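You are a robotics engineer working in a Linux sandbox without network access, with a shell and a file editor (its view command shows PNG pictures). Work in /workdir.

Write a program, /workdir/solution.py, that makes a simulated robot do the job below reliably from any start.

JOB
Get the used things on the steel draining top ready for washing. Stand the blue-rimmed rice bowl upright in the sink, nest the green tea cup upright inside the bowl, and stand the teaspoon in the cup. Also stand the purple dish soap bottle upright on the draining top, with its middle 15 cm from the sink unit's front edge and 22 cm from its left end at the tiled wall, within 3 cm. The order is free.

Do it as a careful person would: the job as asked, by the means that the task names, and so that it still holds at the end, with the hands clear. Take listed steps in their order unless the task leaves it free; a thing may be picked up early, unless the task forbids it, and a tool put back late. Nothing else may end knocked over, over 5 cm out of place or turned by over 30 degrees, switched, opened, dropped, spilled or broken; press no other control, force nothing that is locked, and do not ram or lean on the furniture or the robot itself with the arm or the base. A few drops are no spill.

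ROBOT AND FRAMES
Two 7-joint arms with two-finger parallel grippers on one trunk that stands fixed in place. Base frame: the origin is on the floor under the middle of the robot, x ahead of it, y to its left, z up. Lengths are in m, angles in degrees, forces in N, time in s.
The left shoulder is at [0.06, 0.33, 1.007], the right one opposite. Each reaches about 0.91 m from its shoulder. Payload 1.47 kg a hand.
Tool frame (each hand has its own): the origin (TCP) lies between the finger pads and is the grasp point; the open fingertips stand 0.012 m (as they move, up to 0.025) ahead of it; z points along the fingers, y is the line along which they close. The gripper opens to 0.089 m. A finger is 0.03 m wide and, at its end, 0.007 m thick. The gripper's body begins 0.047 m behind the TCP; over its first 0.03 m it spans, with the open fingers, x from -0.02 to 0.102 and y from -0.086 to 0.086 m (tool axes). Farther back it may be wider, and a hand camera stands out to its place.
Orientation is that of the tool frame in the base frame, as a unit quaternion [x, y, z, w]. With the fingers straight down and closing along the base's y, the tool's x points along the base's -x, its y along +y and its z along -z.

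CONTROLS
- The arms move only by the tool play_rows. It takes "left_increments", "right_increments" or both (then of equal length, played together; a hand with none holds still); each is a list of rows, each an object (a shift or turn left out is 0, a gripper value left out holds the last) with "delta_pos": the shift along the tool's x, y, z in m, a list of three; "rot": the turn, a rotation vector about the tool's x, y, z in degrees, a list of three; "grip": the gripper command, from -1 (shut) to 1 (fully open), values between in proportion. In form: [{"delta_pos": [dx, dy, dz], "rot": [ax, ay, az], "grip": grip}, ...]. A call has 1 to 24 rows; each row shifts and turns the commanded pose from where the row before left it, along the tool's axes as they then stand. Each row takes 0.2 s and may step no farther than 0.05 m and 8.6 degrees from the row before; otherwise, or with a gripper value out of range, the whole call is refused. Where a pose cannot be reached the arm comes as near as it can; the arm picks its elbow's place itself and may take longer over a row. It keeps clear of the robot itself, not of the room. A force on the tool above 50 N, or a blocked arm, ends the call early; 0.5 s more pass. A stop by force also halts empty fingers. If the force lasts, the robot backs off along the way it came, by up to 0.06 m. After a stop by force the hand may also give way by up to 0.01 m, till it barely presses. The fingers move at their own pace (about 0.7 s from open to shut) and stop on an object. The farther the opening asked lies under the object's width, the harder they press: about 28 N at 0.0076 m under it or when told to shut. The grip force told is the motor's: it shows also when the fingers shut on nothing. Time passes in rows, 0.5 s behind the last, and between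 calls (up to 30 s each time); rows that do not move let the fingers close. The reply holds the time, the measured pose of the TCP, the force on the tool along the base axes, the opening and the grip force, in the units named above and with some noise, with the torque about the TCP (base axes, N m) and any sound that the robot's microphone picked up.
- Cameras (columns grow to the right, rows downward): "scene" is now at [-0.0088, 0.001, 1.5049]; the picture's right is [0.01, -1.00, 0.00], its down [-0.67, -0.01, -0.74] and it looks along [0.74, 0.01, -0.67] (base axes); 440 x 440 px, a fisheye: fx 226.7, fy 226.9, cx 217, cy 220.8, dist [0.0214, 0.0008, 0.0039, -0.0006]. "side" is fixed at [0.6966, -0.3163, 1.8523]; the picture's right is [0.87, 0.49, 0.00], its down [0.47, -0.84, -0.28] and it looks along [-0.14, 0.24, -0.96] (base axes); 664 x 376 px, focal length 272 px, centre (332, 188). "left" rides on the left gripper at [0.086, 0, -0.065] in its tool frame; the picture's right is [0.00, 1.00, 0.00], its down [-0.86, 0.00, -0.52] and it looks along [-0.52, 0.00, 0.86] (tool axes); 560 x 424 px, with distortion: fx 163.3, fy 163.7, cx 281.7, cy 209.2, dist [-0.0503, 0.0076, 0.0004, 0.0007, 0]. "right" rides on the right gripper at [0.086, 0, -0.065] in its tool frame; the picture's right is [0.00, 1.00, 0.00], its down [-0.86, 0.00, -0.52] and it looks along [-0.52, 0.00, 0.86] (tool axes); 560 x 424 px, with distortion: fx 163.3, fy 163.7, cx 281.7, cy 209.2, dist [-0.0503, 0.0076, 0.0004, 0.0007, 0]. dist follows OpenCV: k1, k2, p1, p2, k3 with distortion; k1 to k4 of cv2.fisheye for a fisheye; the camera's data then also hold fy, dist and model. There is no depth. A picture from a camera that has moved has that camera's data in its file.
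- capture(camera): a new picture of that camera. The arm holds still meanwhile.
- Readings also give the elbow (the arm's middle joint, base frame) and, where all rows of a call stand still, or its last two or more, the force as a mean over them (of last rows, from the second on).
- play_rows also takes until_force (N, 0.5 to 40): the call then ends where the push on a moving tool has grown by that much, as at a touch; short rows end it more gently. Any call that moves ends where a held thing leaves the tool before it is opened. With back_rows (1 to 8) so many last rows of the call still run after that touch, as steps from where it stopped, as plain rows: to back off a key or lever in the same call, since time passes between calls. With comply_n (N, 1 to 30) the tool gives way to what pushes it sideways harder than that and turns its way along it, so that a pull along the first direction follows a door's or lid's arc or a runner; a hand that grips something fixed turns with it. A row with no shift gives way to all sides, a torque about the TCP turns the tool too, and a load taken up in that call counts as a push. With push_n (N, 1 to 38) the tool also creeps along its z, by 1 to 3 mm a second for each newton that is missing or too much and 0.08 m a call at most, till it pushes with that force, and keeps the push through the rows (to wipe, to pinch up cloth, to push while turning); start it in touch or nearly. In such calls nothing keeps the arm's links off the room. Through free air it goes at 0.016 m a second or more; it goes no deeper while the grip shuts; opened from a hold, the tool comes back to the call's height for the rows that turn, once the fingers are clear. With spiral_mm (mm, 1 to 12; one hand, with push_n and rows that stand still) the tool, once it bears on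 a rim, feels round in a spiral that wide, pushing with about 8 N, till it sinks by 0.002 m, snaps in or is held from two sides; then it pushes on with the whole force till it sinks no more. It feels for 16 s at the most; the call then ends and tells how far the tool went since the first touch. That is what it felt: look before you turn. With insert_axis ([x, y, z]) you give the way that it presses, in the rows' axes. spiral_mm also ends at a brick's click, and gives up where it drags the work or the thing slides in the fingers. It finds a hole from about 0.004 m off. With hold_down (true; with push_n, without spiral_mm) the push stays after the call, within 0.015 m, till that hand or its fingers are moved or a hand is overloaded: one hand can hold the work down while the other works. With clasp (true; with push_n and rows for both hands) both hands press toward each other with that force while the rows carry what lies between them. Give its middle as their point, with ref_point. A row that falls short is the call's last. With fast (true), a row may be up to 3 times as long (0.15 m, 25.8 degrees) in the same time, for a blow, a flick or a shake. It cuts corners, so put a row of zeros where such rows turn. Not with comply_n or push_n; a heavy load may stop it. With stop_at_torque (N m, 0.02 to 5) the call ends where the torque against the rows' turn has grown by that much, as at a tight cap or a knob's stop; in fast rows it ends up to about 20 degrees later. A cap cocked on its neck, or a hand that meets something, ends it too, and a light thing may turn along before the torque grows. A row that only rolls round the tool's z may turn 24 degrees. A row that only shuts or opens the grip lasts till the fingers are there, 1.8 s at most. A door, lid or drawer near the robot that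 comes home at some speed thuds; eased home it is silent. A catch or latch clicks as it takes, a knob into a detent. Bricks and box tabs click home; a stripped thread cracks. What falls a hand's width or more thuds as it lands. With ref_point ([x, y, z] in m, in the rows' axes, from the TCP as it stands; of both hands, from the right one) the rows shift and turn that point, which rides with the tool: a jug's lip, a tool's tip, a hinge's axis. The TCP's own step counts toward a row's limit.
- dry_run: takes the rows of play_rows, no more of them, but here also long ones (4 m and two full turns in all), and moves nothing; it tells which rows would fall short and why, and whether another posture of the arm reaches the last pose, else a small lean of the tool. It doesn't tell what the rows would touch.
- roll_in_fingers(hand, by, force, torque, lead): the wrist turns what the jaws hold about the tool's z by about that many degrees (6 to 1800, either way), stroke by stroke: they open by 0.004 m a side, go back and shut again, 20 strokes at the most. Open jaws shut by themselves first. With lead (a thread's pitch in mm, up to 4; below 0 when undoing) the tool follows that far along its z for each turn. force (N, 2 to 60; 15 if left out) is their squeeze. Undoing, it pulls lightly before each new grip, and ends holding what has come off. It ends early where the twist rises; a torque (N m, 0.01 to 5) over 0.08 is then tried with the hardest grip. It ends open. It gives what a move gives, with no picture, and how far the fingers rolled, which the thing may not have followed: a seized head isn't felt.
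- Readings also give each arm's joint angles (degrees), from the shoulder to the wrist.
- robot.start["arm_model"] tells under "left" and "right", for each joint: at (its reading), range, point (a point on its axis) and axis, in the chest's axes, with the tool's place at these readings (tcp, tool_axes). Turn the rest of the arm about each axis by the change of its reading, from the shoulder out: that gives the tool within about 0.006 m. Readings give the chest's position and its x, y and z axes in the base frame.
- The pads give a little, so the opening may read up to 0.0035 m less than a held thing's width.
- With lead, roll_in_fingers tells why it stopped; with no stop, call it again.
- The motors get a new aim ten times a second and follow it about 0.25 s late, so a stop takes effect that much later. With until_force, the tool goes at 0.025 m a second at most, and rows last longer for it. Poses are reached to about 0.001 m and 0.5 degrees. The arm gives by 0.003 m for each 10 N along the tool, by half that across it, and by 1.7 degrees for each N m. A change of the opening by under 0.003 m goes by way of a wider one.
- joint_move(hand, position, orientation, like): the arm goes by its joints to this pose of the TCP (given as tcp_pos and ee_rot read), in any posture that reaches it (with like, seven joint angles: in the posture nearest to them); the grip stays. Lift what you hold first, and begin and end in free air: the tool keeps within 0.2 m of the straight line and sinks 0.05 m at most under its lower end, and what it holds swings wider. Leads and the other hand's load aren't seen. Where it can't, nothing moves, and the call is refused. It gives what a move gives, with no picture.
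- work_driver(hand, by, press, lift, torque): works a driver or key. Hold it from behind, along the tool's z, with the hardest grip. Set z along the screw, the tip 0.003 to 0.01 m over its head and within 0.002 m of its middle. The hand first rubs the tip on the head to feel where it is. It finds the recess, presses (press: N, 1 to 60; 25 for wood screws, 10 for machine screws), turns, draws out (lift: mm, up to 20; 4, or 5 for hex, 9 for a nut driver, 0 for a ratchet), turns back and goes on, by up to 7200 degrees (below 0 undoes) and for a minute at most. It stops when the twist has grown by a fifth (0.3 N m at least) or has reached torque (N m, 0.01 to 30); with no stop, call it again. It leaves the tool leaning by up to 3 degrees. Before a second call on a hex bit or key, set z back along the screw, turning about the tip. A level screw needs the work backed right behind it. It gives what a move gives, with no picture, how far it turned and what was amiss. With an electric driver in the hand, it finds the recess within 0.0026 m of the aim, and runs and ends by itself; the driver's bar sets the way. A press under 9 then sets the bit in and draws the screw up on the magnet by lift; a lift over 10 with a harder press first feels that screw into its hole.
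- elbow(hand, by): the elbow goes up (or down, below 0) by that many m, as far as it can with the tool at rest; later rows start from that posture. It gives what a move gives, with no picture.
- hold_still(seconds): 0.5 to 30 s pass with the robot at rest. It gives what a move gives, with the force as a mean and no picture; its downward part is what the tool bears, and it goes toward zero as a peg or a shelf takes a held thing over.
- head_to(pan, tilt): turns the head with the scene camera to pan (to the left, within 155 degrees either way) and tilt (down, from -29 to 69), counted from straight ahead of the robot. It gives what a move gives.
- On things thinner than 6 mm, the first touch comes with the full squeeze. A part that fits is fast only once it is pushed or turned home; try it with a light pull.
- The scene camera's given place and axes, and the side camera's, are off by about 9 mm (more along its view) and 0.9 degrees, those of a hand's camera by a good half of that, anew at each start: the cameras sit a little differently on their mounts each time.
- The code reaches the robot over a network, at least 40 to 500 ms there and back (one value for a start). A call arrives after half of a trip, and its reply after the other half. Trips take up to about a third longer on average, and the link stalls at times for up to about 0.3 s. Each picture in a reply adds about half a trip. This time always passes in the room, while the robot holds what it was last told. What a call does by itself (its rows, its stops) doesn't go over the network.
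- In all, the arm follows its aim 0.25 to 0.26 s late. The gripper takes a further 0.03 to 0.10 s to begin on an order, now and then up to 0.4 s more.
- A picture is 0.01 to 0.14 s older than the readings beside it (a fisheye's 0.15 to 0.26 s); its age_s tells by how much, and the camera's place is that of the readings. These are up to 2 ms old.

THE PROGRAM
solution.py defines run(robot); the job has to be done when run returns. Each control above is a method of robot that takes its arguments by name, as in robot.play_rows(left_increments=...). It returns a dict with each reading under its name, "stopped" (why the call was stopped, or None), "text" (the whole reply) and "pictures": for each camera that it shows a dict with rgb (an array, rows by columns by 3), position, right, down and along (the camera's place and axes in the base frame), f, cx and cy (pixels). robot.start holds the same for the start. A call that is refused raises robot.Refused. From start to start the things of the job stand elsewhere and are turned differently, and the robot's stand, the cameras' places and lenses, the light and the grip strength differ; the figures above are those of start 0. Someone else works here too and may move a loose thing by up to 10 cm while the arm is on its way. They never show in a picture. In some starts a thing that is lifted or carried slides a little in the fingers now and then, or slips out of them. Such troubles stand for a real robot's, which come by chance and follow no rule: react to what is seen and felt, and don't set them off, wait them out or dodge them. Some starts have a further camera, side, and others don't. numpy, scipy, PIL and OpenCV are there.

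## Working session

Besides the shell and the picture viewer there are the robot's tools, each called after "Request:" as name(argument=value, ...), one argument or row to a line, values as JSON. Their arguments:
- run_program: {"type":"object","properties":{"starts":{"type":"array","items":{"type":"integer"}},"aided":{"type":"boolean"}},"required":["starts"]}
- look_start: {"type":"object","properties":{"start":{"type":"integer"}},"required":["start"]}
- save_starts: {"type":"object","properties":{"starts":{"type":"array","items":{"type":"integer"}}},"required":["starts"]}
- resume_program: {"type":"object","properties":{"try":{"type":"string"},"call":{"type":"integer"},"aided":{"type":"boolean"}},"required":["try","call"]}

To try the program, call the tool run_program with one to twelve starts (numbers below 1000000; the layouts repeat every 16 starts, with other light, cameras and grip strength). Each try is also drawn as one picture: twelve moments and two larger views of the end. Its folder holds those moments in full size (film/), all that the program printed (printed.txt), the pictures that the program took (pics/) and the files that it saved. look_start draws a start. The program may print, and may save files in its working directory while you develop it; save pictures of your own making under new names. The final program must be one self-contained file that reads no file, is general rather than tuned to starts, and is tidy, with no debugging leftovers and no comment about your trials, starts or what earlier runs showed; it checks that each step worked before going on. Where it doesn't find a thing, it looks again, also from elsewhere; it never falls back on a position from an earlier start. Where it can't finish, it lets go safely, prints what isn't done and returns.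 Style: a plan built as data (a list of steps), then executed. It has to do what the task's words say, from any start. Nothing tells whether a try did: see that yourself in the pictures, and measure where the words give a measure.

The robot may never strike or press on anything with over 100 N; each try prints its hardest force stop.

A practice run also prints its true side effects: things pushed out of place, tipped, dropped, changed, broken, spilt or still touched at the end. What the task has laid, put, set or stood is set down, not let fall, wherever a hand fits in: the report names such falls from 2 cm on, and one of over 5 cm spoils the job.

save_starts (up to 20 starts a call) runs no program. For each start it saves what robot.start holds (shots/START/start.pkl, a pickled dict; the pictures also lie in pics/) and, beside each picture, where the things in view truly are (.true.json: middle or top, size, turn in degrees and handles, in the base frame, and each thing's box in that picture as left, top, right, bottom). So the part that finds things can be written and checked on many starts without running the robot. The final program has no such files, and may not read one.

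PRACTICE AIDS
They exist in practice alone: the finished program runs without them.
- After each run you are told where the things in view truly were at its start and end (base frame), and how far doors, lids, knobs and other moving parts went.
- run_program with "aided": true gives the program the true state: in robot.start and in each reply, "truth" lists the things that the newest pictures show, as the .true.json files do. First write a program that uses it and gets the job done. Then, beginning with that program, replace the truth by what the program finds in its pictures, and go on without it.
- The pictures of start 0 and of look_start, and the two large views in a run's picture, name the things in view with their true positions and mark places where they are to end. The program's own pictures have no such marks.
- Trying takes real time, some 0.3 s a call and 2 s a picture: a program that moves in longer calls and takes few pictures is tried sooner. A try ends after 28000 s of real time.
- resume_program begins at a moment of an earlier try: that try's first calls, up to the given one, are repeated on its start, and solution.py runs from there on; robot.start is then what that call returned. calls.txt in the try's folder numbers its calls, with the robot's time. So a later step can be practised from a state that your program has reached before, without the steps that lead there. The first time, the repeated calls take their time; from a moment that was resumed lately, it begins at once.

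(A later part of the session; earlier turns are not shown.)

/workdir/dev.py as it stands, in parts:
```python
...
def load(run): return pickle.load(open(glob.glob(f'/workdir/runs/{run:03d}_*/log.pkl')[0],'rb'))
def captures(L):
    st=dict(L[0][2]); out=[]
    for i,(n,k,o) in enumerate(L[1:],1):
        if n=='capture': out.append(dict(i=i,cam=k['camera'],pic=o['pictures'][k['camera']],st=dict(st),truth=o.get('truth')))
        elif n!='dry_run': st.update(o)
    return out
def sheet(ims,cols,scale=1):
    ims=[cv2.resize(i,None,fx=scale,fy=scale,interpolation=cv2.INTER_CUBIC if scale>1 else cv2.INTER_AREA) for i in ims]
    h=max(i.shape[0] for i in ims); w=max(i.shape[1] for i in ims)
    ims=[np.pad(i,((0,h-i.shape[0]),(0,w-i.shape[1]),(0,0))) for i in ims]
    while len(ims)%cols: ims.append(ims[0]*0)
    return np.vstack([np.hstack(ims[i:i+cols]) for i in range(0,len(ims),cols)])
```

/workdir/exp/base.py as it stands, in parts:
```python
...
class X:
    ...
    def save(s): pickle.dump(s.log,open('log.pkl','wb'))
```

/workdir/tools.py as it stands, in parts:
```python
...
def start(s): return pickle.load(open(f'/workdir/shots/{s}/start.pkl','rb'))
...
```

```bash
cd /workdir && cat tools.py dev.py exp/stub.py exp/rec.py exp/e4.py
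```

```text
import json,glob,pickle,numpy as np
def truth(s):
    T={}
    for f in glob.glob(f'/workdir/shots/{s}/pics/*.true.json'):
        for t in json.load(open(f))['things']: T[t['name']]=t
    return T
def start(s): return pickle.load(open(f'/workdir/shots/{s}/start.pkl','rb'))
import cv2
from scipy.spatial.transform import Rotation as Rot
np.set_printoptions(precision=4,suppress=True,linewidth=200)
def camR(p):
    R=np.array([p['right'],p['down'],p['along']],float).T
    U,_,V=np.linalg.svd(R); return U@V
def project(p,P):
    Q=(np.asarray(P,float)-np.array(p['position']))@camR(p)
    x,y,z=Q[...,0],Q[...,1],Q[...,2]
    d=p.get('dist'); fy=p.get('fy',p['f'])
    if p.get('model')=='fisheye':
        r=np.hypot(x,y)+1e-12; t=np.arctan2(r,z); td=t*(1+d[0]*t**2+d[1]*t**4+d[2]*t**6+d[3]*t**8)
        u,v=x/r*td,y/r*td
    else:
        z=np.maximum(z,1e-4); u,v=x/z,y/z
        if d is not None:
            r2=u*u+v*v; k=1+d[0]*r2+d[1]*r2**2+d[4]*r2**3
            u,v=u*k+2*d[2]*u*v+d[3]*(r2+2*u*u), v*k+d[2]*(r2+2*v*v)+2*d[3]*u*v
    return np.stack([p['f']*u+p['cx'],fy*v+p['cy']],-1)
def rectify(p,x0,x1,y0,y1,z,res):
    xs=np.arange(x1,x0,-res); ys=np.arange(y1,y0,-res)
    X,Y=np.meshgrid(xs,ys,indexing='ij')
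    uv=project(p,np.stack([X,Y,np.full_like(X,z)],-1)).astype(np.float32)
    return cv2.remap(p['rgb'],uv[...,0],uv[...,1],cv2.INTER_CUBIC)
def grid(im,x1,y1,res,step=0.1):
    im=im.copy(); H,W=im.shape[:2]
    for x in np.arange(np.floor(x1/step)*step,x1-H*res,-step):
        r=int(round((x1-x)/res)); im[r,::4]=(255,255,0); cv2.putText(im,f'{x:.2f}',(0,r-2),0,0.4,(255,255,0),1)
    for y in np.arange(np.floor(y1/step)*step,y1-W*res,-step):
        c=int(round((y1-y)/res)); im[::4,c]=(255,255,0); cv2.putText(im,f'{y:.2f}',(c+2,12),0,0.4,(255,255,0),1)
    return im
def save(n,im): cv2.imwrite(f'/workdir/pics/{n}.png',im[:,:,::-1] if im.ndim==3 else im)
import sys,glob,pickle,json,time
import numpy as np
np.set_printoptions(precision=4,suppress=True,linewidth=200)
for f in sorted(glob.glob('/workdir/src/*.py')): exec(compile(open(f).read(),f,'exec'))
from tools import start,truth,save,project as proj0
def load(run): return pickle.load(open(glob.glob(f'/workdir/runs/{run:03d}_*/log.pkl')[0],'rb'))
def captures(L):
    st=dict(L[0][2]); out=[]
    for i,(n,k,o) in enumerate(L[1:],1):
        if n=='capture': out.append(dict(i=i,cam=k['camera'],pic=o['pictures'][k['camera']],st=dict(st),truth=o.get('truth')))
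        elif n!='dry_run': st.update(o)
    return out
def sheet(ims,cols,scale=1):
    ims=[cv2.resize(i,None,fx=scale,fy=scale,interpolation=cv2.INTER_CUBIC if scale>1 else cv2.INTER_AREA) for i in ims]
    h=max(i.shape[0] for i in ims); w=max(i.shape[1] for i in ims)
    ims=[np.pad(i,((0,h-i.shape[0]),(0,w-i.shape[1]),(0,0))) for i in ims]
    while len(ims)%cols: ims.append(ims[0]*0)
    return np.vstack([np.hstack(ims[i:i+cols]) for i in range(0,len(ims),cols)])
np.set_printoptions(precision=4,suppress=True,linewidth=200)
class Job:
    def __init__(s,robot):
        s.robot=robot; s.readings=dict(robot.start); s.random=np.random.default_rng(0)
        s.T={t['name']:t for t in robot.start['truth']}
        s.unit=shift([s.T['sink bowl']['top'][0]-0.245,0,0])
        s.left,s.right=Arm(s,'left'),Arm(s,'right')
    def other_arm(s,a): return s.left if a is s.right else s.right
    def note(s,r): s.readings.update(r); return r['stopped']
    def thing_distances(s,p):
        o={}
        for n,r in (('used rice bowl',.058),('tea cup',.033),('dish soap bottle',.033)):
            t=s.T[n]; c=t['centre']; o[n]=cylinder_distance(p,(c[0],c[1],t['foot_top_z'][0]),(c[0],c[1],t['foot_top_z'][1]),r)
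        return o
def goto(arm,T,then=None,**st):
    T=T[None] if T.ndim==2 else T
    r=Rehearsal(arm,np.zeros(len(T)),T,tries=max(8,200//len(T)))
    if then is not None: r.leg(then@T,**st)
    i,q=r.best('go'); arm.travel(q); arm.follow(T[i]); return T[i]

import pickle as _pickle, traceback as _tb
class _Rec:
    def __init__(s,r): s._r=r; s.log=[('start',{},r.start)]; s.start=r.start; s.Refused=r.Refused
    def __getattr__(s,n):
        f=getattr(s._r,n)
        def g(**k):
            try: o=f(**k)
            except s.Refused as e: print('REFUSED',n,e); raise
            s.log.append((n,k,o))
            for l in o['text'].split('\n'):
                if any(w in l for w in ('leant','sound','heard','thud','left the','slid')): print('  !!',len(s.log)-1,o.get('t'),l)
            return o
        return g
_run=run
def run(robot):
    r=_Rec(robot)
    try: _run(r)
    finally: _pickle.dump(r.log,open('log.pkl','wb'))
def run(robot):
    j=Job(robot); L,R=j.left,j.right
    def cap(a,tag):
        robot.hold_still(seconds=0.5); robot.capture(camera=a.name); print('cap',tag)
    def probe(a,T,d,tag):
        try:
            T=goto(a,T)
            hit=a.feel(shift(d)@T,3.0,0.002)
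            t=a.tool; tips=carry(t,[[x,y,fingertip_reach(0)] for x in (-.015,.015) for y in (-.007,.007)])
            print(tag,hit,'tip',tips[np.argmax(tips@d)],'tcp',t[:3,3],'F',a.reading('contact_force'),j.readings['stopped'])
            a.follow(T,pace=SLOW)
        except Trouble as e: print(tag,e)
    goto(R,shift([.28,-.3,1.28])@tool_attitude(np.arange(0,360,30),0))
    for p,h,l in [((.45,.25,1.08),180,0),((.5,.25,1.03),90,10),((.5,.25,1.03),0,20),((.5,.2,1.03),270,10),((.55,.25,.98),180,-35),((.5,.33,1.0),200,-50),((.5,0,1.0),180,-50),((.5,0,0.95),0,20),((.5,-.05,0.9),90,10),((.5,-.1,0.95),180,0),((.45,0.1,1.25),180,-60),((.45,0.2,1.2),240,-60),((.45,0.1,1.2),130,-60)]:
        try: goto(L,shift(p)@tool_attitude(h,l)); cap(L,(p,h,l))
        except Trouble as e: print(p,h,l,e)
    L.set_width(0)
    A=tool_attitude(np.arange(0,360,30),0)
    for p in [(.4,.3),(.55,.38),(.345,.25)]: probe(L,shift(p+(.845,))@A,-UP*.04,('top',p))
    for p in [(.5,0),(.55,0.03),(.55,-.02),(.6,0.0),(.5,-.1)]: probe(L,shift(p+(.685,))@A,-UP*.04,('floor',p))
    probe(L,shift((.55,.445,.9))@tool_attitude([90,270],[45,-45]),LEFT*.06,'leftwall')
    probe(L,shift((.55,.07,.74))@tool_attitude([90,270],[35,-35]),LEFT*.08,'sinkleft')
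    probe(L,shift((.3,.2,.8))@tool_attitude([0,180],[20,-20]),AHEAD*.06,'front')
    L.set_width(OPEN)
    goto(L,shift([.28,.3,1.28])@tool_attitude(np.arange(0,360,30),0))
    for p,h,l in [((.5,-.15,1.0),180,0),((.5,-.15,1.0),90,10),((.5,-.2,1.0),270,10),((.5,-.2,1.0),0,20),((.6,-.33,.98),150,-50),((.68,-.38,.96),150,-55),((.66,-.36,.98),-30,55),((.62,-.3,1.05),180,-70),((.4,-.25,1.15),130,-60)]:
        try: goto(R,shift(p)@tool_attitude(h,l)); cap(R,(p,h,l))
        except Trouble as e: print(p,h,l,e)
    R.set_width(0)
    probe(R,shift((.6,-.445,.9))@tool_attitude([90,270],[-45,45]),-LEFT*.06,'rightwall')
    robot.capture(camera='scene'); robot.capture(camera='side')
```

View /workdir/start0/pics/000_scene.png

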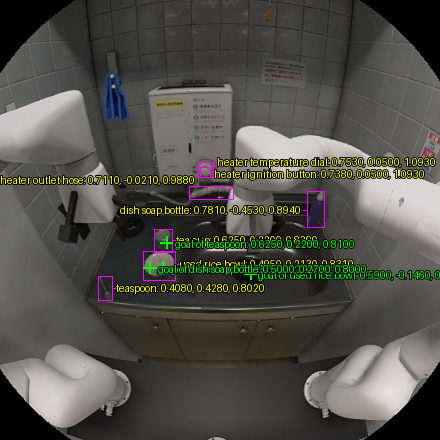

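```bash
cd /workdir && cat > /tmp/v1.py <<'E'
exec(open('/workdir/dev.py').read())
L=load(6); C=captures(L)
for k,c in enumerate(C): print(k,c['i'],c['cam'],np.round(c['pic']['position'],3),np.round(c['pic']['along'],2))
ims=[]
for k,c in enumerate(C):
    im=c['pic']['rgb'].copy(); cv2.putText(im,str(k),(5,20),0,0.7,(255,0,0),2); ims.append(im)
save('s1',sheet(ims[:12],3))
save('s2',sheet(ims[12:21],3))
for t in L[0][2]['truth']: print(t)
E
python /tmp/v1.py
```

```text
0 13 left [0.5   0.323 1.108] [-0.   -0.36 -0.93]
1 18 left [0.559 0.25  1.12 ] [-0.19 -0.01 -0.98]
2 22 left [0.5   0.126 1.108] [-0.    0.36 -0.93]
3 26 left [0.443 0.25  0.984] [ 0.91 -0.   -0.41]
4 31 left [0.402 0.294 0.974] [ 0.93  0.34 -0.15]
5 35 left [0.397 0.    0.975] [ 0.99  0.   -0.15]
6 40 left [0.56  0.001 1.039] [-0.2  -0.01 -0.98]
7 44 left [0.501 0.023 0.978] [-0.   -0.36 -0.93]
8 50 left [ 0.414 -0.101  1.014] [ 0.51  0.01 -0.86]
9 54 left [0.352 0.1   1.207] [1.   0.   0.02]
10 58 left [0.402 0.114 1.156] [0.5  0.87 0.02]
11 63 left [0.387 0.176 1.158] [ 0.64 -0.77  0.01]
12 133 right [ 0.414 -0.15   1.066] [ 0.52 -0.   -0.86]
13 137 right [ 0.5   -0.077  1.08 ] [-0.   -0.36 -0.93]
14 142 right [ 0.5   -0.273  1.08 ] [ 0.01  0.36 -0.93]
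15 146 right [ 0.56  -0.2    1.091] [-0.2   0.01 -0.98]
16 150 right [ 0.509 -0.278  0.956] [ 0.86 -0.49 -0.16]
17 154 right [ 0.592 -0.328  0.928] [ 0.86 -0.5  -0.07]
18 159 right [ 0.657 -0.357  1.088] [ 0.35 -0.21 -0.91]
19 164 right [ 0.53  -0.3    0.992] [ 0.98 -0.    0.19]
20 168 right [ 0.337 -0.174  1.108] [ 0.64 -0.77  0.02]
21 176 scene [-0.009  0.001  1.505] [ 0.74  0.01 -0.67]
22 177 side [ 0.697 -0.316  1.852] [-0.14  0.24 -0.96]
{'name': 'used rice bowl', 'centre': [0.495, 0.213, 0.831], 'size': [0.116, 0.11, 0.061], 'yaw': -95.0, 'tilt': 0, 'foot_top_z': [0.8, 0.861]}
{'name': 'sink bowl', 'top': [0.59, -0.146, 0.64], 'size': [0.48, 0.3], 'yaw': -90.0}
{'name': 'tea cup', 'centre': [0.625, 0.22, 0.839], 'size': [0.066, 0.063, 0.078], 'yaw': -101.0, 'tilt': 0, 'foot_top_z': [0.8, 0.878]}
{'name': 'teaspoon', 'centre': [0.408, 0.428, 0.802], 'size': [0.129, 0.024, 0.007], 'yaw': -140.0, 'tilt': 3, 'foot_top_z': [0.796, 0.808]}
{'name': 'dish soap bottle', 'centre': [0.781, -0.453, 0.894], 'size': [0.058, 0.04, 0.189], 'yaw': -5.0, 'tilt': 0, 'foot_top_z': [0.8, 0.989]}
{'name': 'draining top', 'top': [0.55, 0.32, 0.8], 'size': [0.28, 0.32], 'yaw': -90.0}
{'name': 'heater outlet lever', 'centre': [0.652, -0.124, 0.94], 'handles': [[0.65, -0.124, 0.94]], 'moves': 'turns', 'axis': [0.0, 0.0, -1.0], 'pivot': [0.678, -0.115, 0.94], 'now': 0.0, 'shut_open': [0.0, 70.0]}
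{'name': 'heater outlet hose', 'centre': [0.711, -0.021, 0.988], 'handles': [[0.678, -0.112, 0.945]], 'moves': 'turns', 'axis': [0.0, 0.0, -1.0], 'pivot': [0.815, 0.095, 0.975], 'now': 0.0, 'shut_open': [0.0, 40.0]}
{'name': 'heater ignition button', 'centre': [0.738, 0.05, 1.093], 'handles': [[0.732, 0.05, 1.093]], 'moves': 'slides', 'axis': [1.0, 0.0, 0.0], 'now': -0.0, 'shut_open': [0.0, 0.005]}
{'name': 'heater temperature dial', 'centre': [0.753, 0.05, 1.093], 'handles': [[0.751, 0.05, 1.093]], 'moves': 'turns', 'axis': [1.0, 0.0, 0.0], 'pivot': [0.763, 0.05, 1.093], 'now': 100.0, 'shut_open': [0.0, 200.0]}
{'name': 'net sponge', 'centre': [0.515, -0.472, 1.163], 'size': [0.047, 0.069, 0.146], 'yaw': -85.0, 'tilt': 1, 'foot_top_z': [1.09, 1.237]}
{'name': 'heater capacity slider', 'centre': [0.782, 0.083, 1.018], 'handles': [[0.78, 0.083, 1.017]], 'moves': 'slides', 'axis': [0.0, -1.0, 0.0], 'now': 0.032, 'shut_open': [0.0, 0.032]}
```

View /workdir/pics/s1.png

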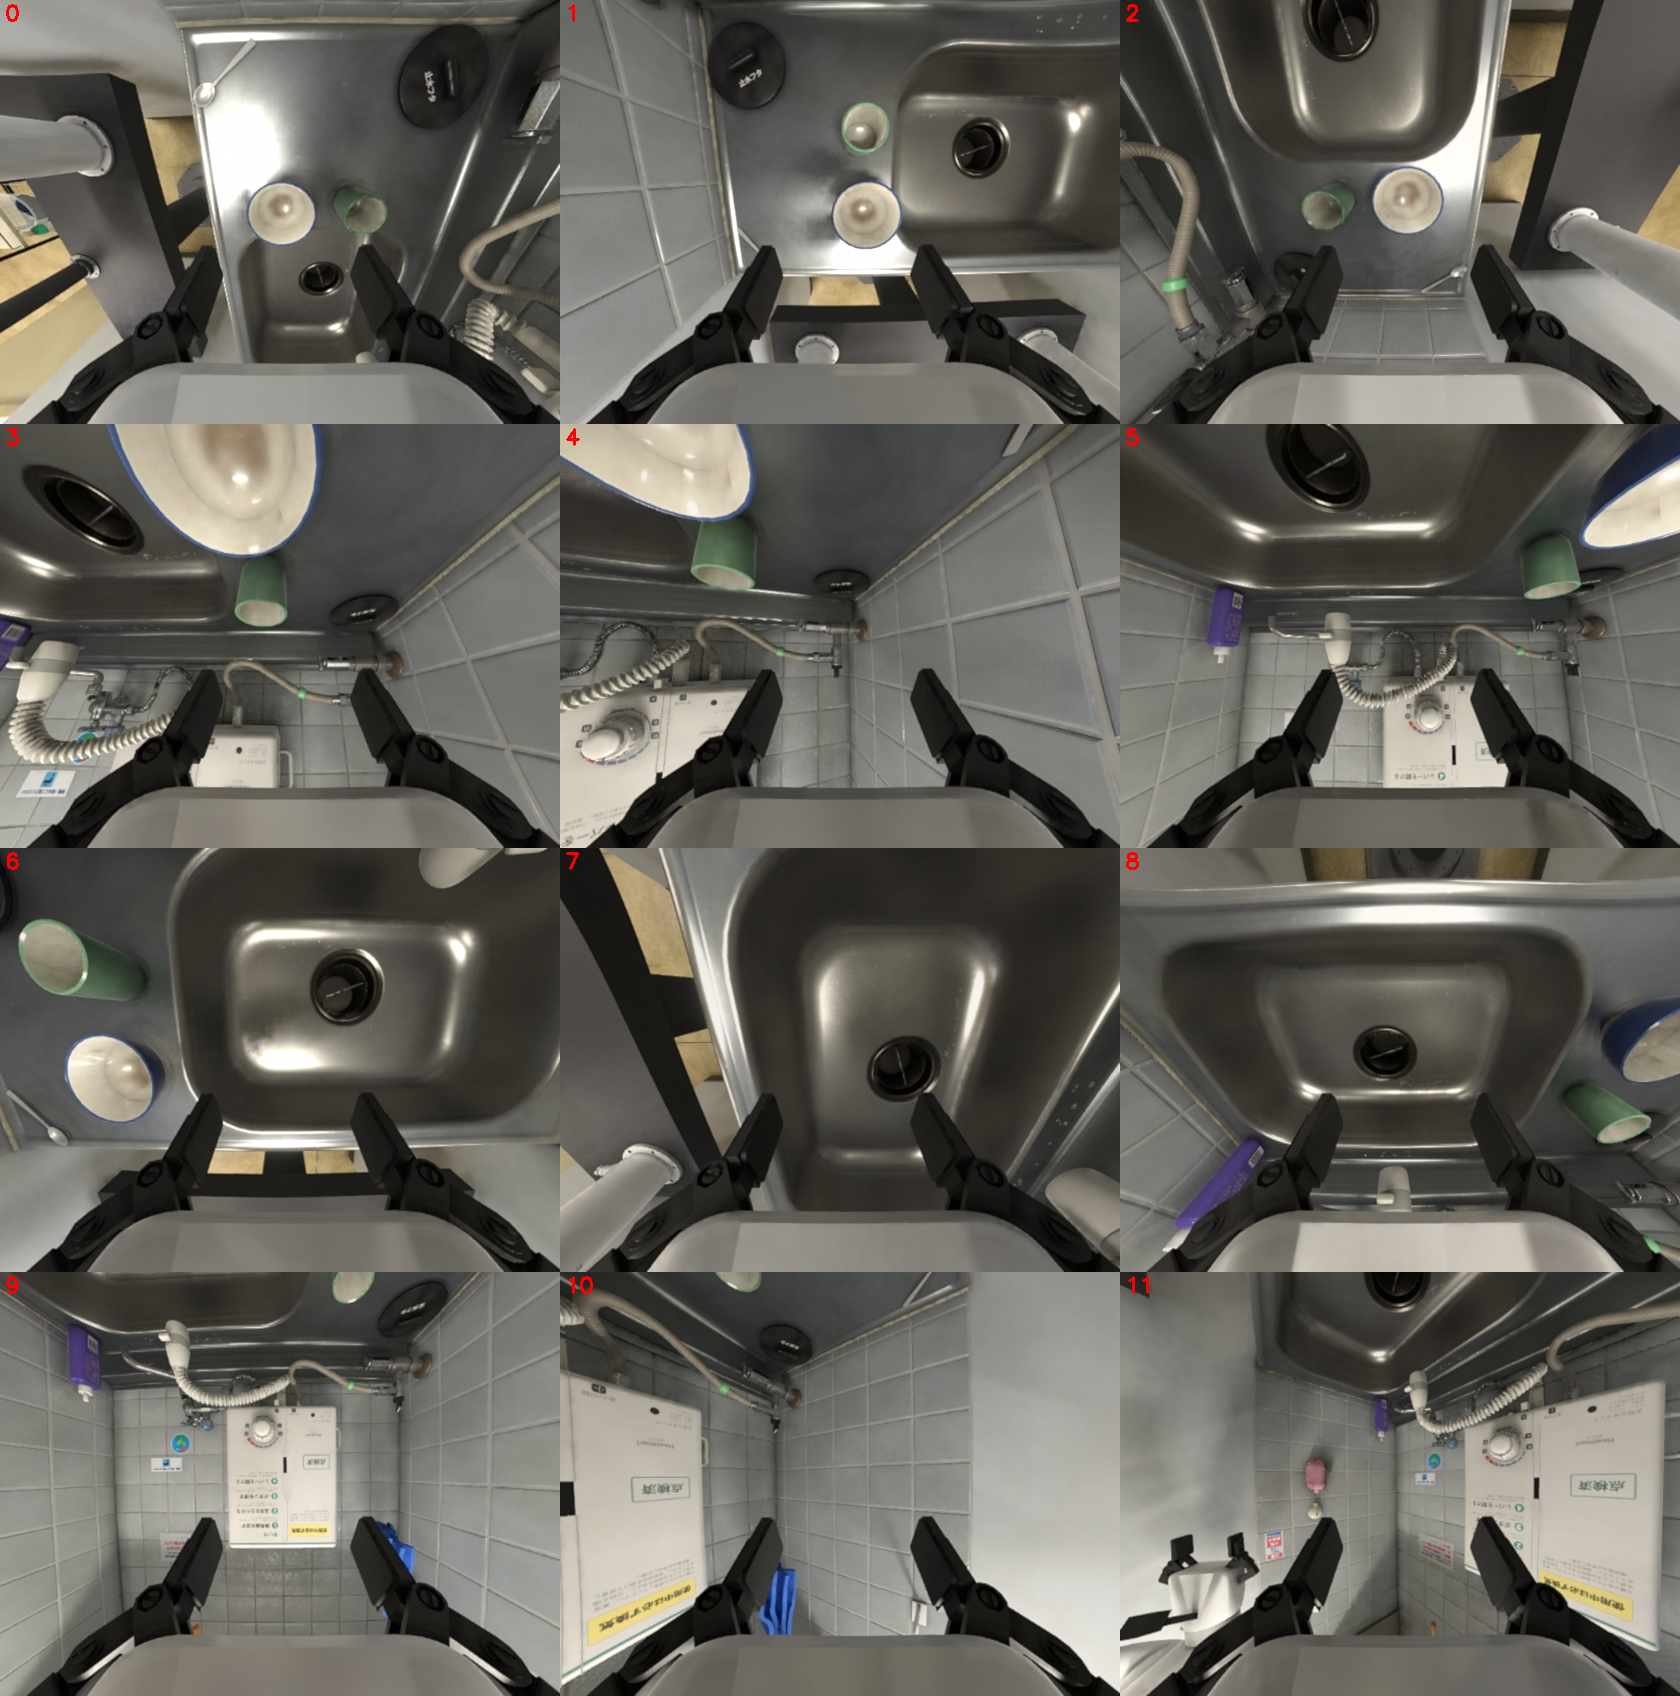

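View /workdir/pics/s2.png

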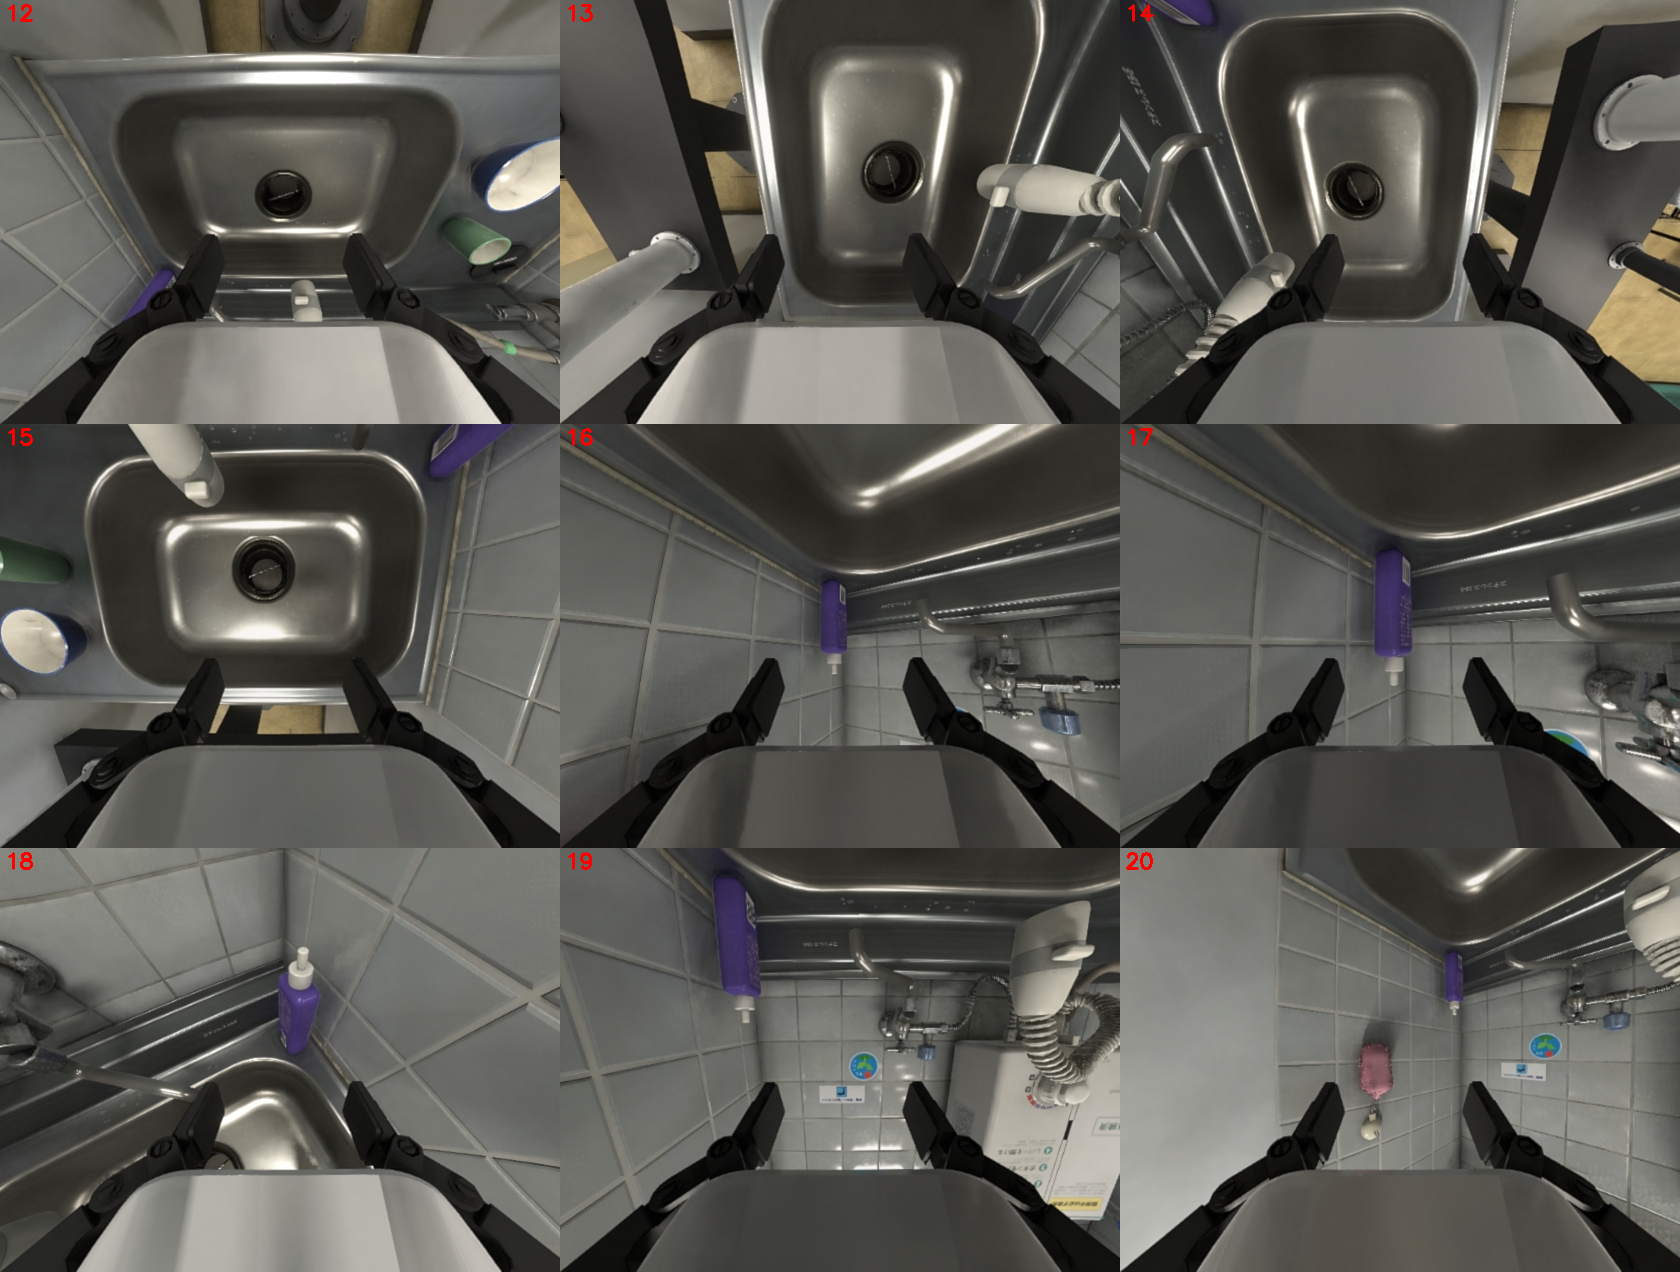

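```bash
cd /workdir && cat > /tmp/v2.py <<'E'
exec(open('/workdir/dev.py').read())
L=load(6); C=captures(L)
def crop(k,x,y,w=60,h=50,s=4):
    im=np.pad(C[k]['pic']['rgb'],((100,100),(100,100),(0,0)))[y-h+100:y+h+100,x-w+100:x+w+100]
    return cv2.resize(im,(480,400),interpolation=cv2.INTER_CUBIC)
save('s1',sheet([crop(0,281,212),crop(0,360,210),crop(0,225,75),crop(6,115,228),crop(6,80,112,72,60),crop(6,40,270),crop(17,274,192,96,80),crop(18,300,150,72,60),crop(5,500,90,96,80)],3))
for s in [0,1,2,3,5,1000]:
    st=start(s)
    print(s,[(n,p['f'],p['cx'],p['cy']) for n,p in st['pictures'].items()])
print(st['pictures']['left'].keys())
E
python /tmp/v2.py
```

```text
0 [('scene', 226.7, 217.0, 220.8), ('right', 163.3, 281.7, 209.2), ('left', 163.3, 281.7, 209.2), ('side', 272.2, 332.0, 188.0)]
1 [('scene', 226.7, 217.0, 220.8), ('right', 163.3, 281.7, 209.2), ('left', 163.3, 281.7, 209.2), ('side', 225.7, 332.0, 188.0)]
2 [('scene', 226.7, 217.0, 220.8), ('right', 163.3, 281.7, 209.2), ('left', 163.3, 281.7, 209.2), ('side', 460.9, 332.0, 188.0)]
3 [('scene', 226.7, 217.0, 220.8), ('right', 163.3, 281.7, 209.2), ('left', 163.3, 281.7, 209.2), ('side', 457.0, 332.0, 188.0)]
5 [('scene', 226.7, 217.0, 220.8), ('right', 163.3, 281.7, 209.2), ('left', 163.3, 281.7, 209.2), ('side', 272.9, 332.0, 188.0)]
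1000 [('scene', 226.7, 217.0, 220.8), ('right', 163.3, 281.7, 209.2), ('left', 163.3, 281.7, 209.2), ('side', 450.2, 332.0, 188.0)]
dict_keys(['position', 'right', 'down', 'along', 'f', 'cx', 'cy', 'fy', 'dist', 'model', 'age_s', 'rgb'])
```

View /workdir/pics/s1.png

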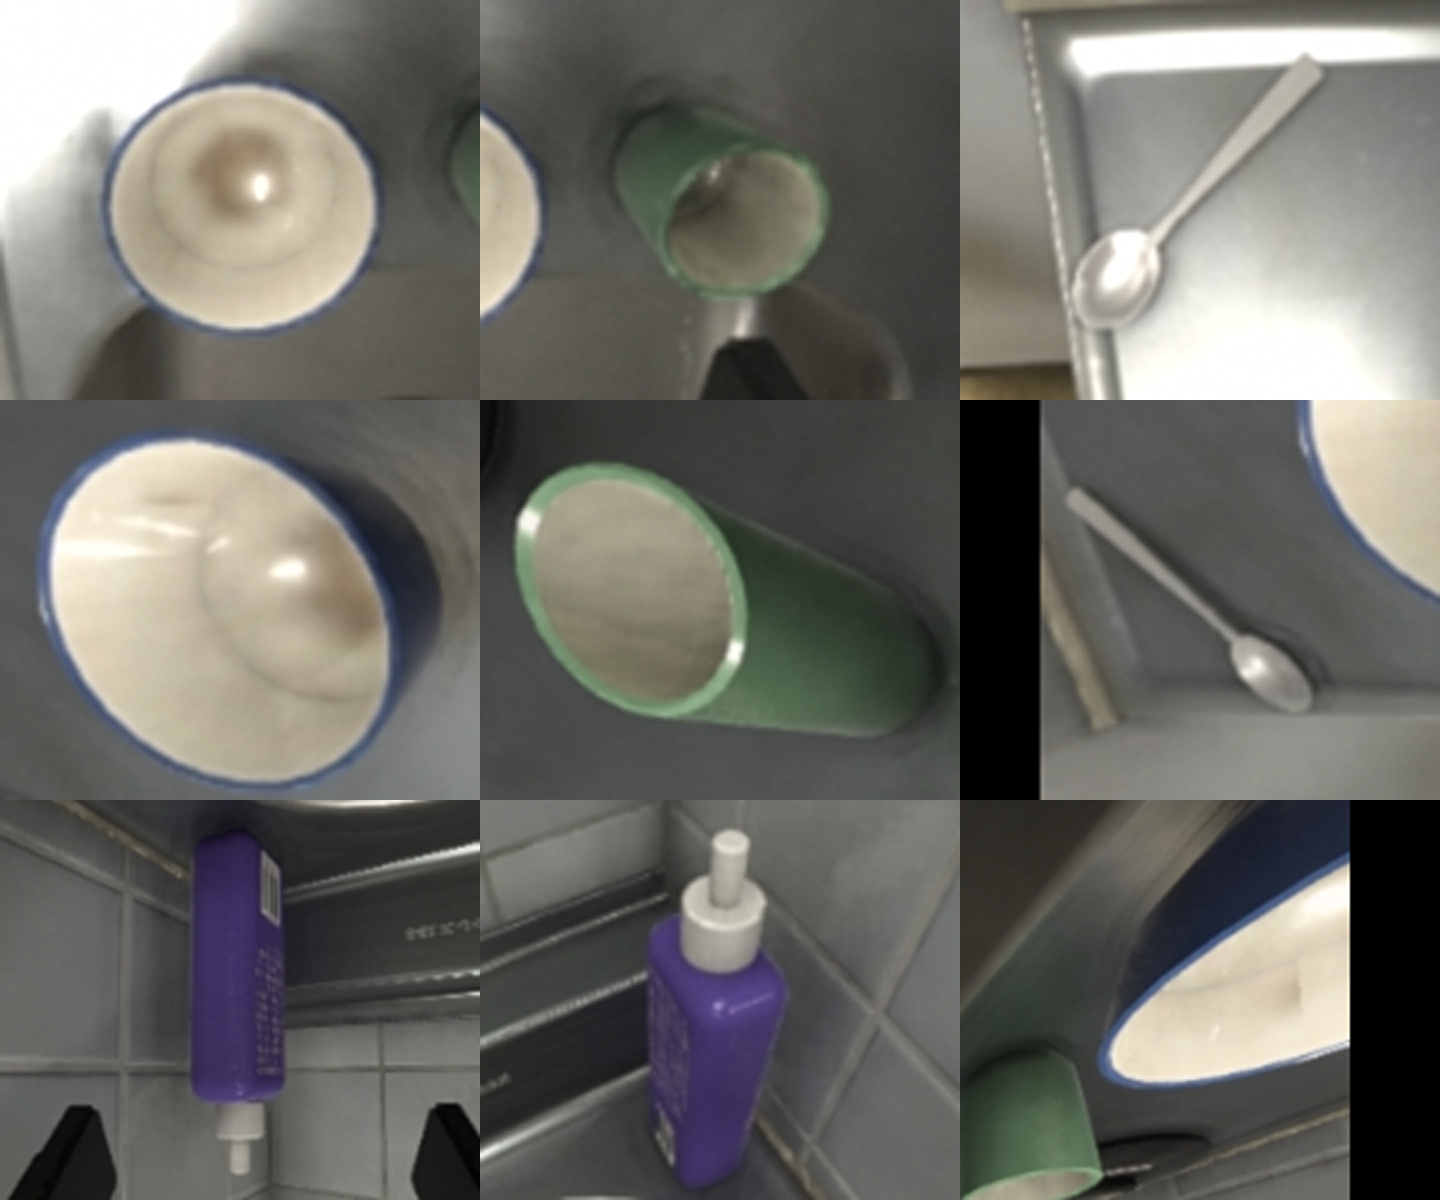

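```bash
cd /workdir && cat > /tmp/v3.py <<'E'
exec(open('/workdir/dev.py').read())
L=load(6); C=captures(L)
def bal(rgb):
    f=rgb.astype(np.float32)
    g=f.mean(-1); ok=(g>45)&(g<200)
    r=np.median(f[ok]/g[ok][:,None],0)
    return f/r.astype(np.float32),r
# hue/sat statistics inside the true boxes over many starts
import json
for name,cam in (('used rice bowl','left'),('tea cup','left'),('dish soap bottle','scene'),('dish soap bottle','right')):
    print(name,cam)
    for s in list(range(0,32,2)):
        st=start(s); p=st['pictures'][cam]
        T={t['name']:t for t in json.load(open(f'/workdir/shots/{s}/pics/000_{cam}.true.json'))['things']}
        if name not in T: continue
        b=T[name].get('box') or T[name].get('box_px')
        f,r=bal(p['rgb']); c=f[max(b[1],0):b[3]+1,max(b[0],0):b[2]+1]
        if c.size==0: continue
        hsv=cv2.cvtColor(c/255,cv2.COLOR_RGB2HSV).reshape(-1,3)
        m=(hsv[:,1]>0.25)&(hsv[:,0]>80)&(hsv[:,2]>0.08)
        if m.sum()>5: print('  ',s,np.round(r,2),m.sum(),'hue',np.percentile(hsv[m,0],[10,50,90]).round(),'sat',np.percentile(hsv[m,1],[10,50,90]).round(2),'val',np.percentile(hsv[m,2],[10,50,90]).round(2))
E
python /tmp/v3.py
```

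```text
used rice bowl left
   2 [0.99 1.   1.01] 166 hue [222. 225. 227.] sat [0.26 0.31 0.37] val [0.24 0.28 0.33]
   4 [0.96 1.03 1.01] 16 hue [221. 223. 224.] sat [0.26 0.27 0.27] val [0.28 0.29 0.31]
   6 [0.97 1.01 1.03] 44 hue [222. 225. 227.] sat [0.25 0.26 0.27] val [0.26 0.37 0.4 ]
   8 [1.04 1.02 0.95] 13 hue [224. 226. 227.] sat [0.25 0.26 0.26] val [0.35 0.36 0.37]
   10 [1.01 1.02 0.96] 55 hue [221. 223. 225.] sat [0.26 0.28 0.32] val [0.23 0.28 0.32]
   12 [0.96 1.01 1.03] 157 hue [219. 223. 226.] sat [0.26 0.28 0.32] val [0.26 0.38 0.44]
   14 [0.88 1.01 1.11] 203 hue [217. 220. 222.] sat [0.26 0.31 0.37] val [0.26 0.34 0.44]
   16 [1.02 1.01 0.96] 57 hue [222. 224. 227.] sat [0.25 0.27 0.3 ] val [0.27 0.31 0.37]
   18 [0.94 1.   1.05] 113 hue [220. 223. 227.] sat [0.26 0.28 0.34] val [0.15 0.23 0.28]
   20 [0.97 1.02 1.02] 150 hue [220. 222. 224.] sat [0.27 0.29 0.33] val [0.27 0.37 0.47]
   22 [0.99 1.02 1.  ] 54 hue [221. 224. 227.] sat [0.25 0.27 0.29] val [0.27 0.36 0.43]
   24 [1.01 1.   0.99] 83 hue [221. 224. 226.] sat [0.25 0.27 0.3 ] val [0.27 0.38 0.43]
   28 [0.98 1.01 1.  ] 311 hue [222. 225. 228.] sat [0.26 0.31 0.38] val [0.24 0.27 0.31]
   30 [1.   1.03 0.98] 90 hue [218. 221. 224.] sat [0.25 0.27 0.3 ] val [0.2  0.23 0.33]
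tea cup left
   2 [0.99 1.   1.01] 8 hue [132. 133. 138.] sat [0.25 0.25 0.26] val [0.22 0.25 0.32]
   6 [0.97 1.01 1.03] 16 hue [126. 131. 133.] sat [0.25 0.26 0.27] val [0.25 0.29 0.31]
   10 [1.01 1.02 0.96] 21 hue [118. 123. 137.] sat [0.25 0.27 0.31] val [0.2  0.25 0.31]
   12 [0.96 1.01 1.03] 6 hue [128. 130. 132.] sat [0.26 0.26 0.28] val [0.22 0.24 0.29]
   14 [0.88 1.01 1.11] 25 hue [129. 135. 141.] sat [0.26 0.27 0.31] val [0.26 0.31 0.39]
   18 [0.94 1.   1.05] 6 hue [130. 132. 136.] sat [0.25 0.25 0.26] val [0.18 0.27 0.31]
   20 [0.97 1.02 1.02] 15 hue [129. 130. 133.] sat [0.26 0.26 0.27] val [0.26 0.29 0.35]
   24 [1.01 1.   0.99] 7 hue [129. 129. 130.] sat [0.25 0.26 0.26] val [0.29 0.31 0.33]
dish soap bottle scene
   0 [1.02 1.01 0.97] 328 hue [252. 255. 257.] sat [0.31 0.49 0.56] val [0.16 0.23 0.27]
   2 [1.01 1.01 0.99] 465 hue [245. 253. 256.] sat [0.29 0.44 0.53] val [0.16 0.35 0.43]
   4 [1.   1.02 0.98] 412 hue [249. 254. 256.] sat [0.32 0.48 0.56] val [0.16 0.23 0.28]
   6 [0.95 1.01 1.04] 312 hue [248. 253. 255.] sat [0.31 0.48 0.55] val [0.19 0.29 0.34]
   8 [1.02 1.02 0.96] 395 hue [248. 253. 256.] sat [0.31 0.47 0.56] val [0.13 0.26 0.33]
   10 [1.06 1.01 0.93] 410 hue [249. 253. 255.] sat [0.32 0.52 0.6 ] val [0.13 0.19 0.25]
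   12 [1. 1. 1.] 351 hue [251. 255. 259.] sat [0.31 0.44 0.55] val [0.19 0.28 0.33]
   14 [1.03 1.   0.98] 392 hue [251. 254. 257.] sat [0.31 0.48 0.56] val [0.17 0.26 0.32]
   16 [1.05 1.01 0.94] 334 hue [251. 254. 256.] sat [0.32 0.5  0.56] val [0.18 0.26 0.3 ]
   18 [0.93 1.01 1.05] 342 hue [247. 253. 257.] sat [0.33 0.47 0.55] val [0.16 0.27 0.33]
   20 [0.99 1.01 1.01] 402 hue [248. 253. 256.] sat [0.32 0.48 0.56] val [0.15 0.22 0.28]
   22 [1.   1.02 0.98] 317 hue [249. 253. 255.] sat [0.29 0.49 0.56] val [0.16 0.26 0.3 ]
   24 [1.01 1.   0.99] 372 hue [251. 254. 257.] sat [0.31 0.46 0.55] val [0.15 0.25 0.31]
   26 [1.02 1.   0.99] 362 hue [251. 254. 257.] sat [0.31 0.5  0.57] val [0.13 0.2  0.25]
   28 [1.   1.01 0.99] 421 hue [249. 254. 257.] sat [0.31 0.44 0.54] val [0.18 0.31 0.37]
   30 [1.05 1.01 0.95] 393 hue [252. 254. 258.] sat [0.32 0.47 0.55] val [0.21 0.31 0.37]
dish soap bottle right
   0 [1.03 1.02 0.96] 453 hue [250. 254. 255.] sat [0.31 0.47 0.54] val [0.18 0.34 0.4 ]
   2 [0.97 1.01 1.02] 271 hue [250. 254. 258.] sat [0.29 0.43 0.52] val [0.16 0.33 0.43]
   4 [0.96 1.02 1.02] 994 hue [251. 254. 257.] sat [0.34 0.43 0.52] val [0.37 0.47 0.54]
   6 [0.97 1.01 1.02] 590 hue [250. 254. 255.] sat [0.31 0.51 0.56] val [0.24 0.35 0.39]Traceback (most recent call last):
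  File "/tmp/v3.py", line 17, in <module>
    f,r=bal(p['rgb']); c=f[max(b[1],0):b[3]+1,max(b[0],0):b[2]+1]
                               ~^^^
TypeError: 'NoneType' object is not subscriptable
```

```bash
cd /workdir && cat > /tmp/v4.py <<'E'
exec(open('/workdir/dev.py').read())
L=load(6); C=captures(L)
def bal(rgb):
    f=rgb.astype(np.float32)
    g=f.mean(-1); ok=(g>45)&(g<200)
    r=np.median(f[ok]/g[ok][:,None],0)
    return f/r.astype(np.float32),r
def chroma(rgb):
    f,r=bal(rgb); g=f.mean(-1,keepdims=True)
    c=(f-g)/(g+15)
    return np.clip(128+c*450,0,255).astype(np.uint8)
ims=[chroma(C[k]['pic']['rgb']) for k in (0,1,6,8,17,18)]+[chroma(start(s)['pictures']['left']['rgb']) for s in (4,8,14)]
save('s1',sheet(ims,3))
E
python /tmp/v4.py
```

```text
(no output)
```

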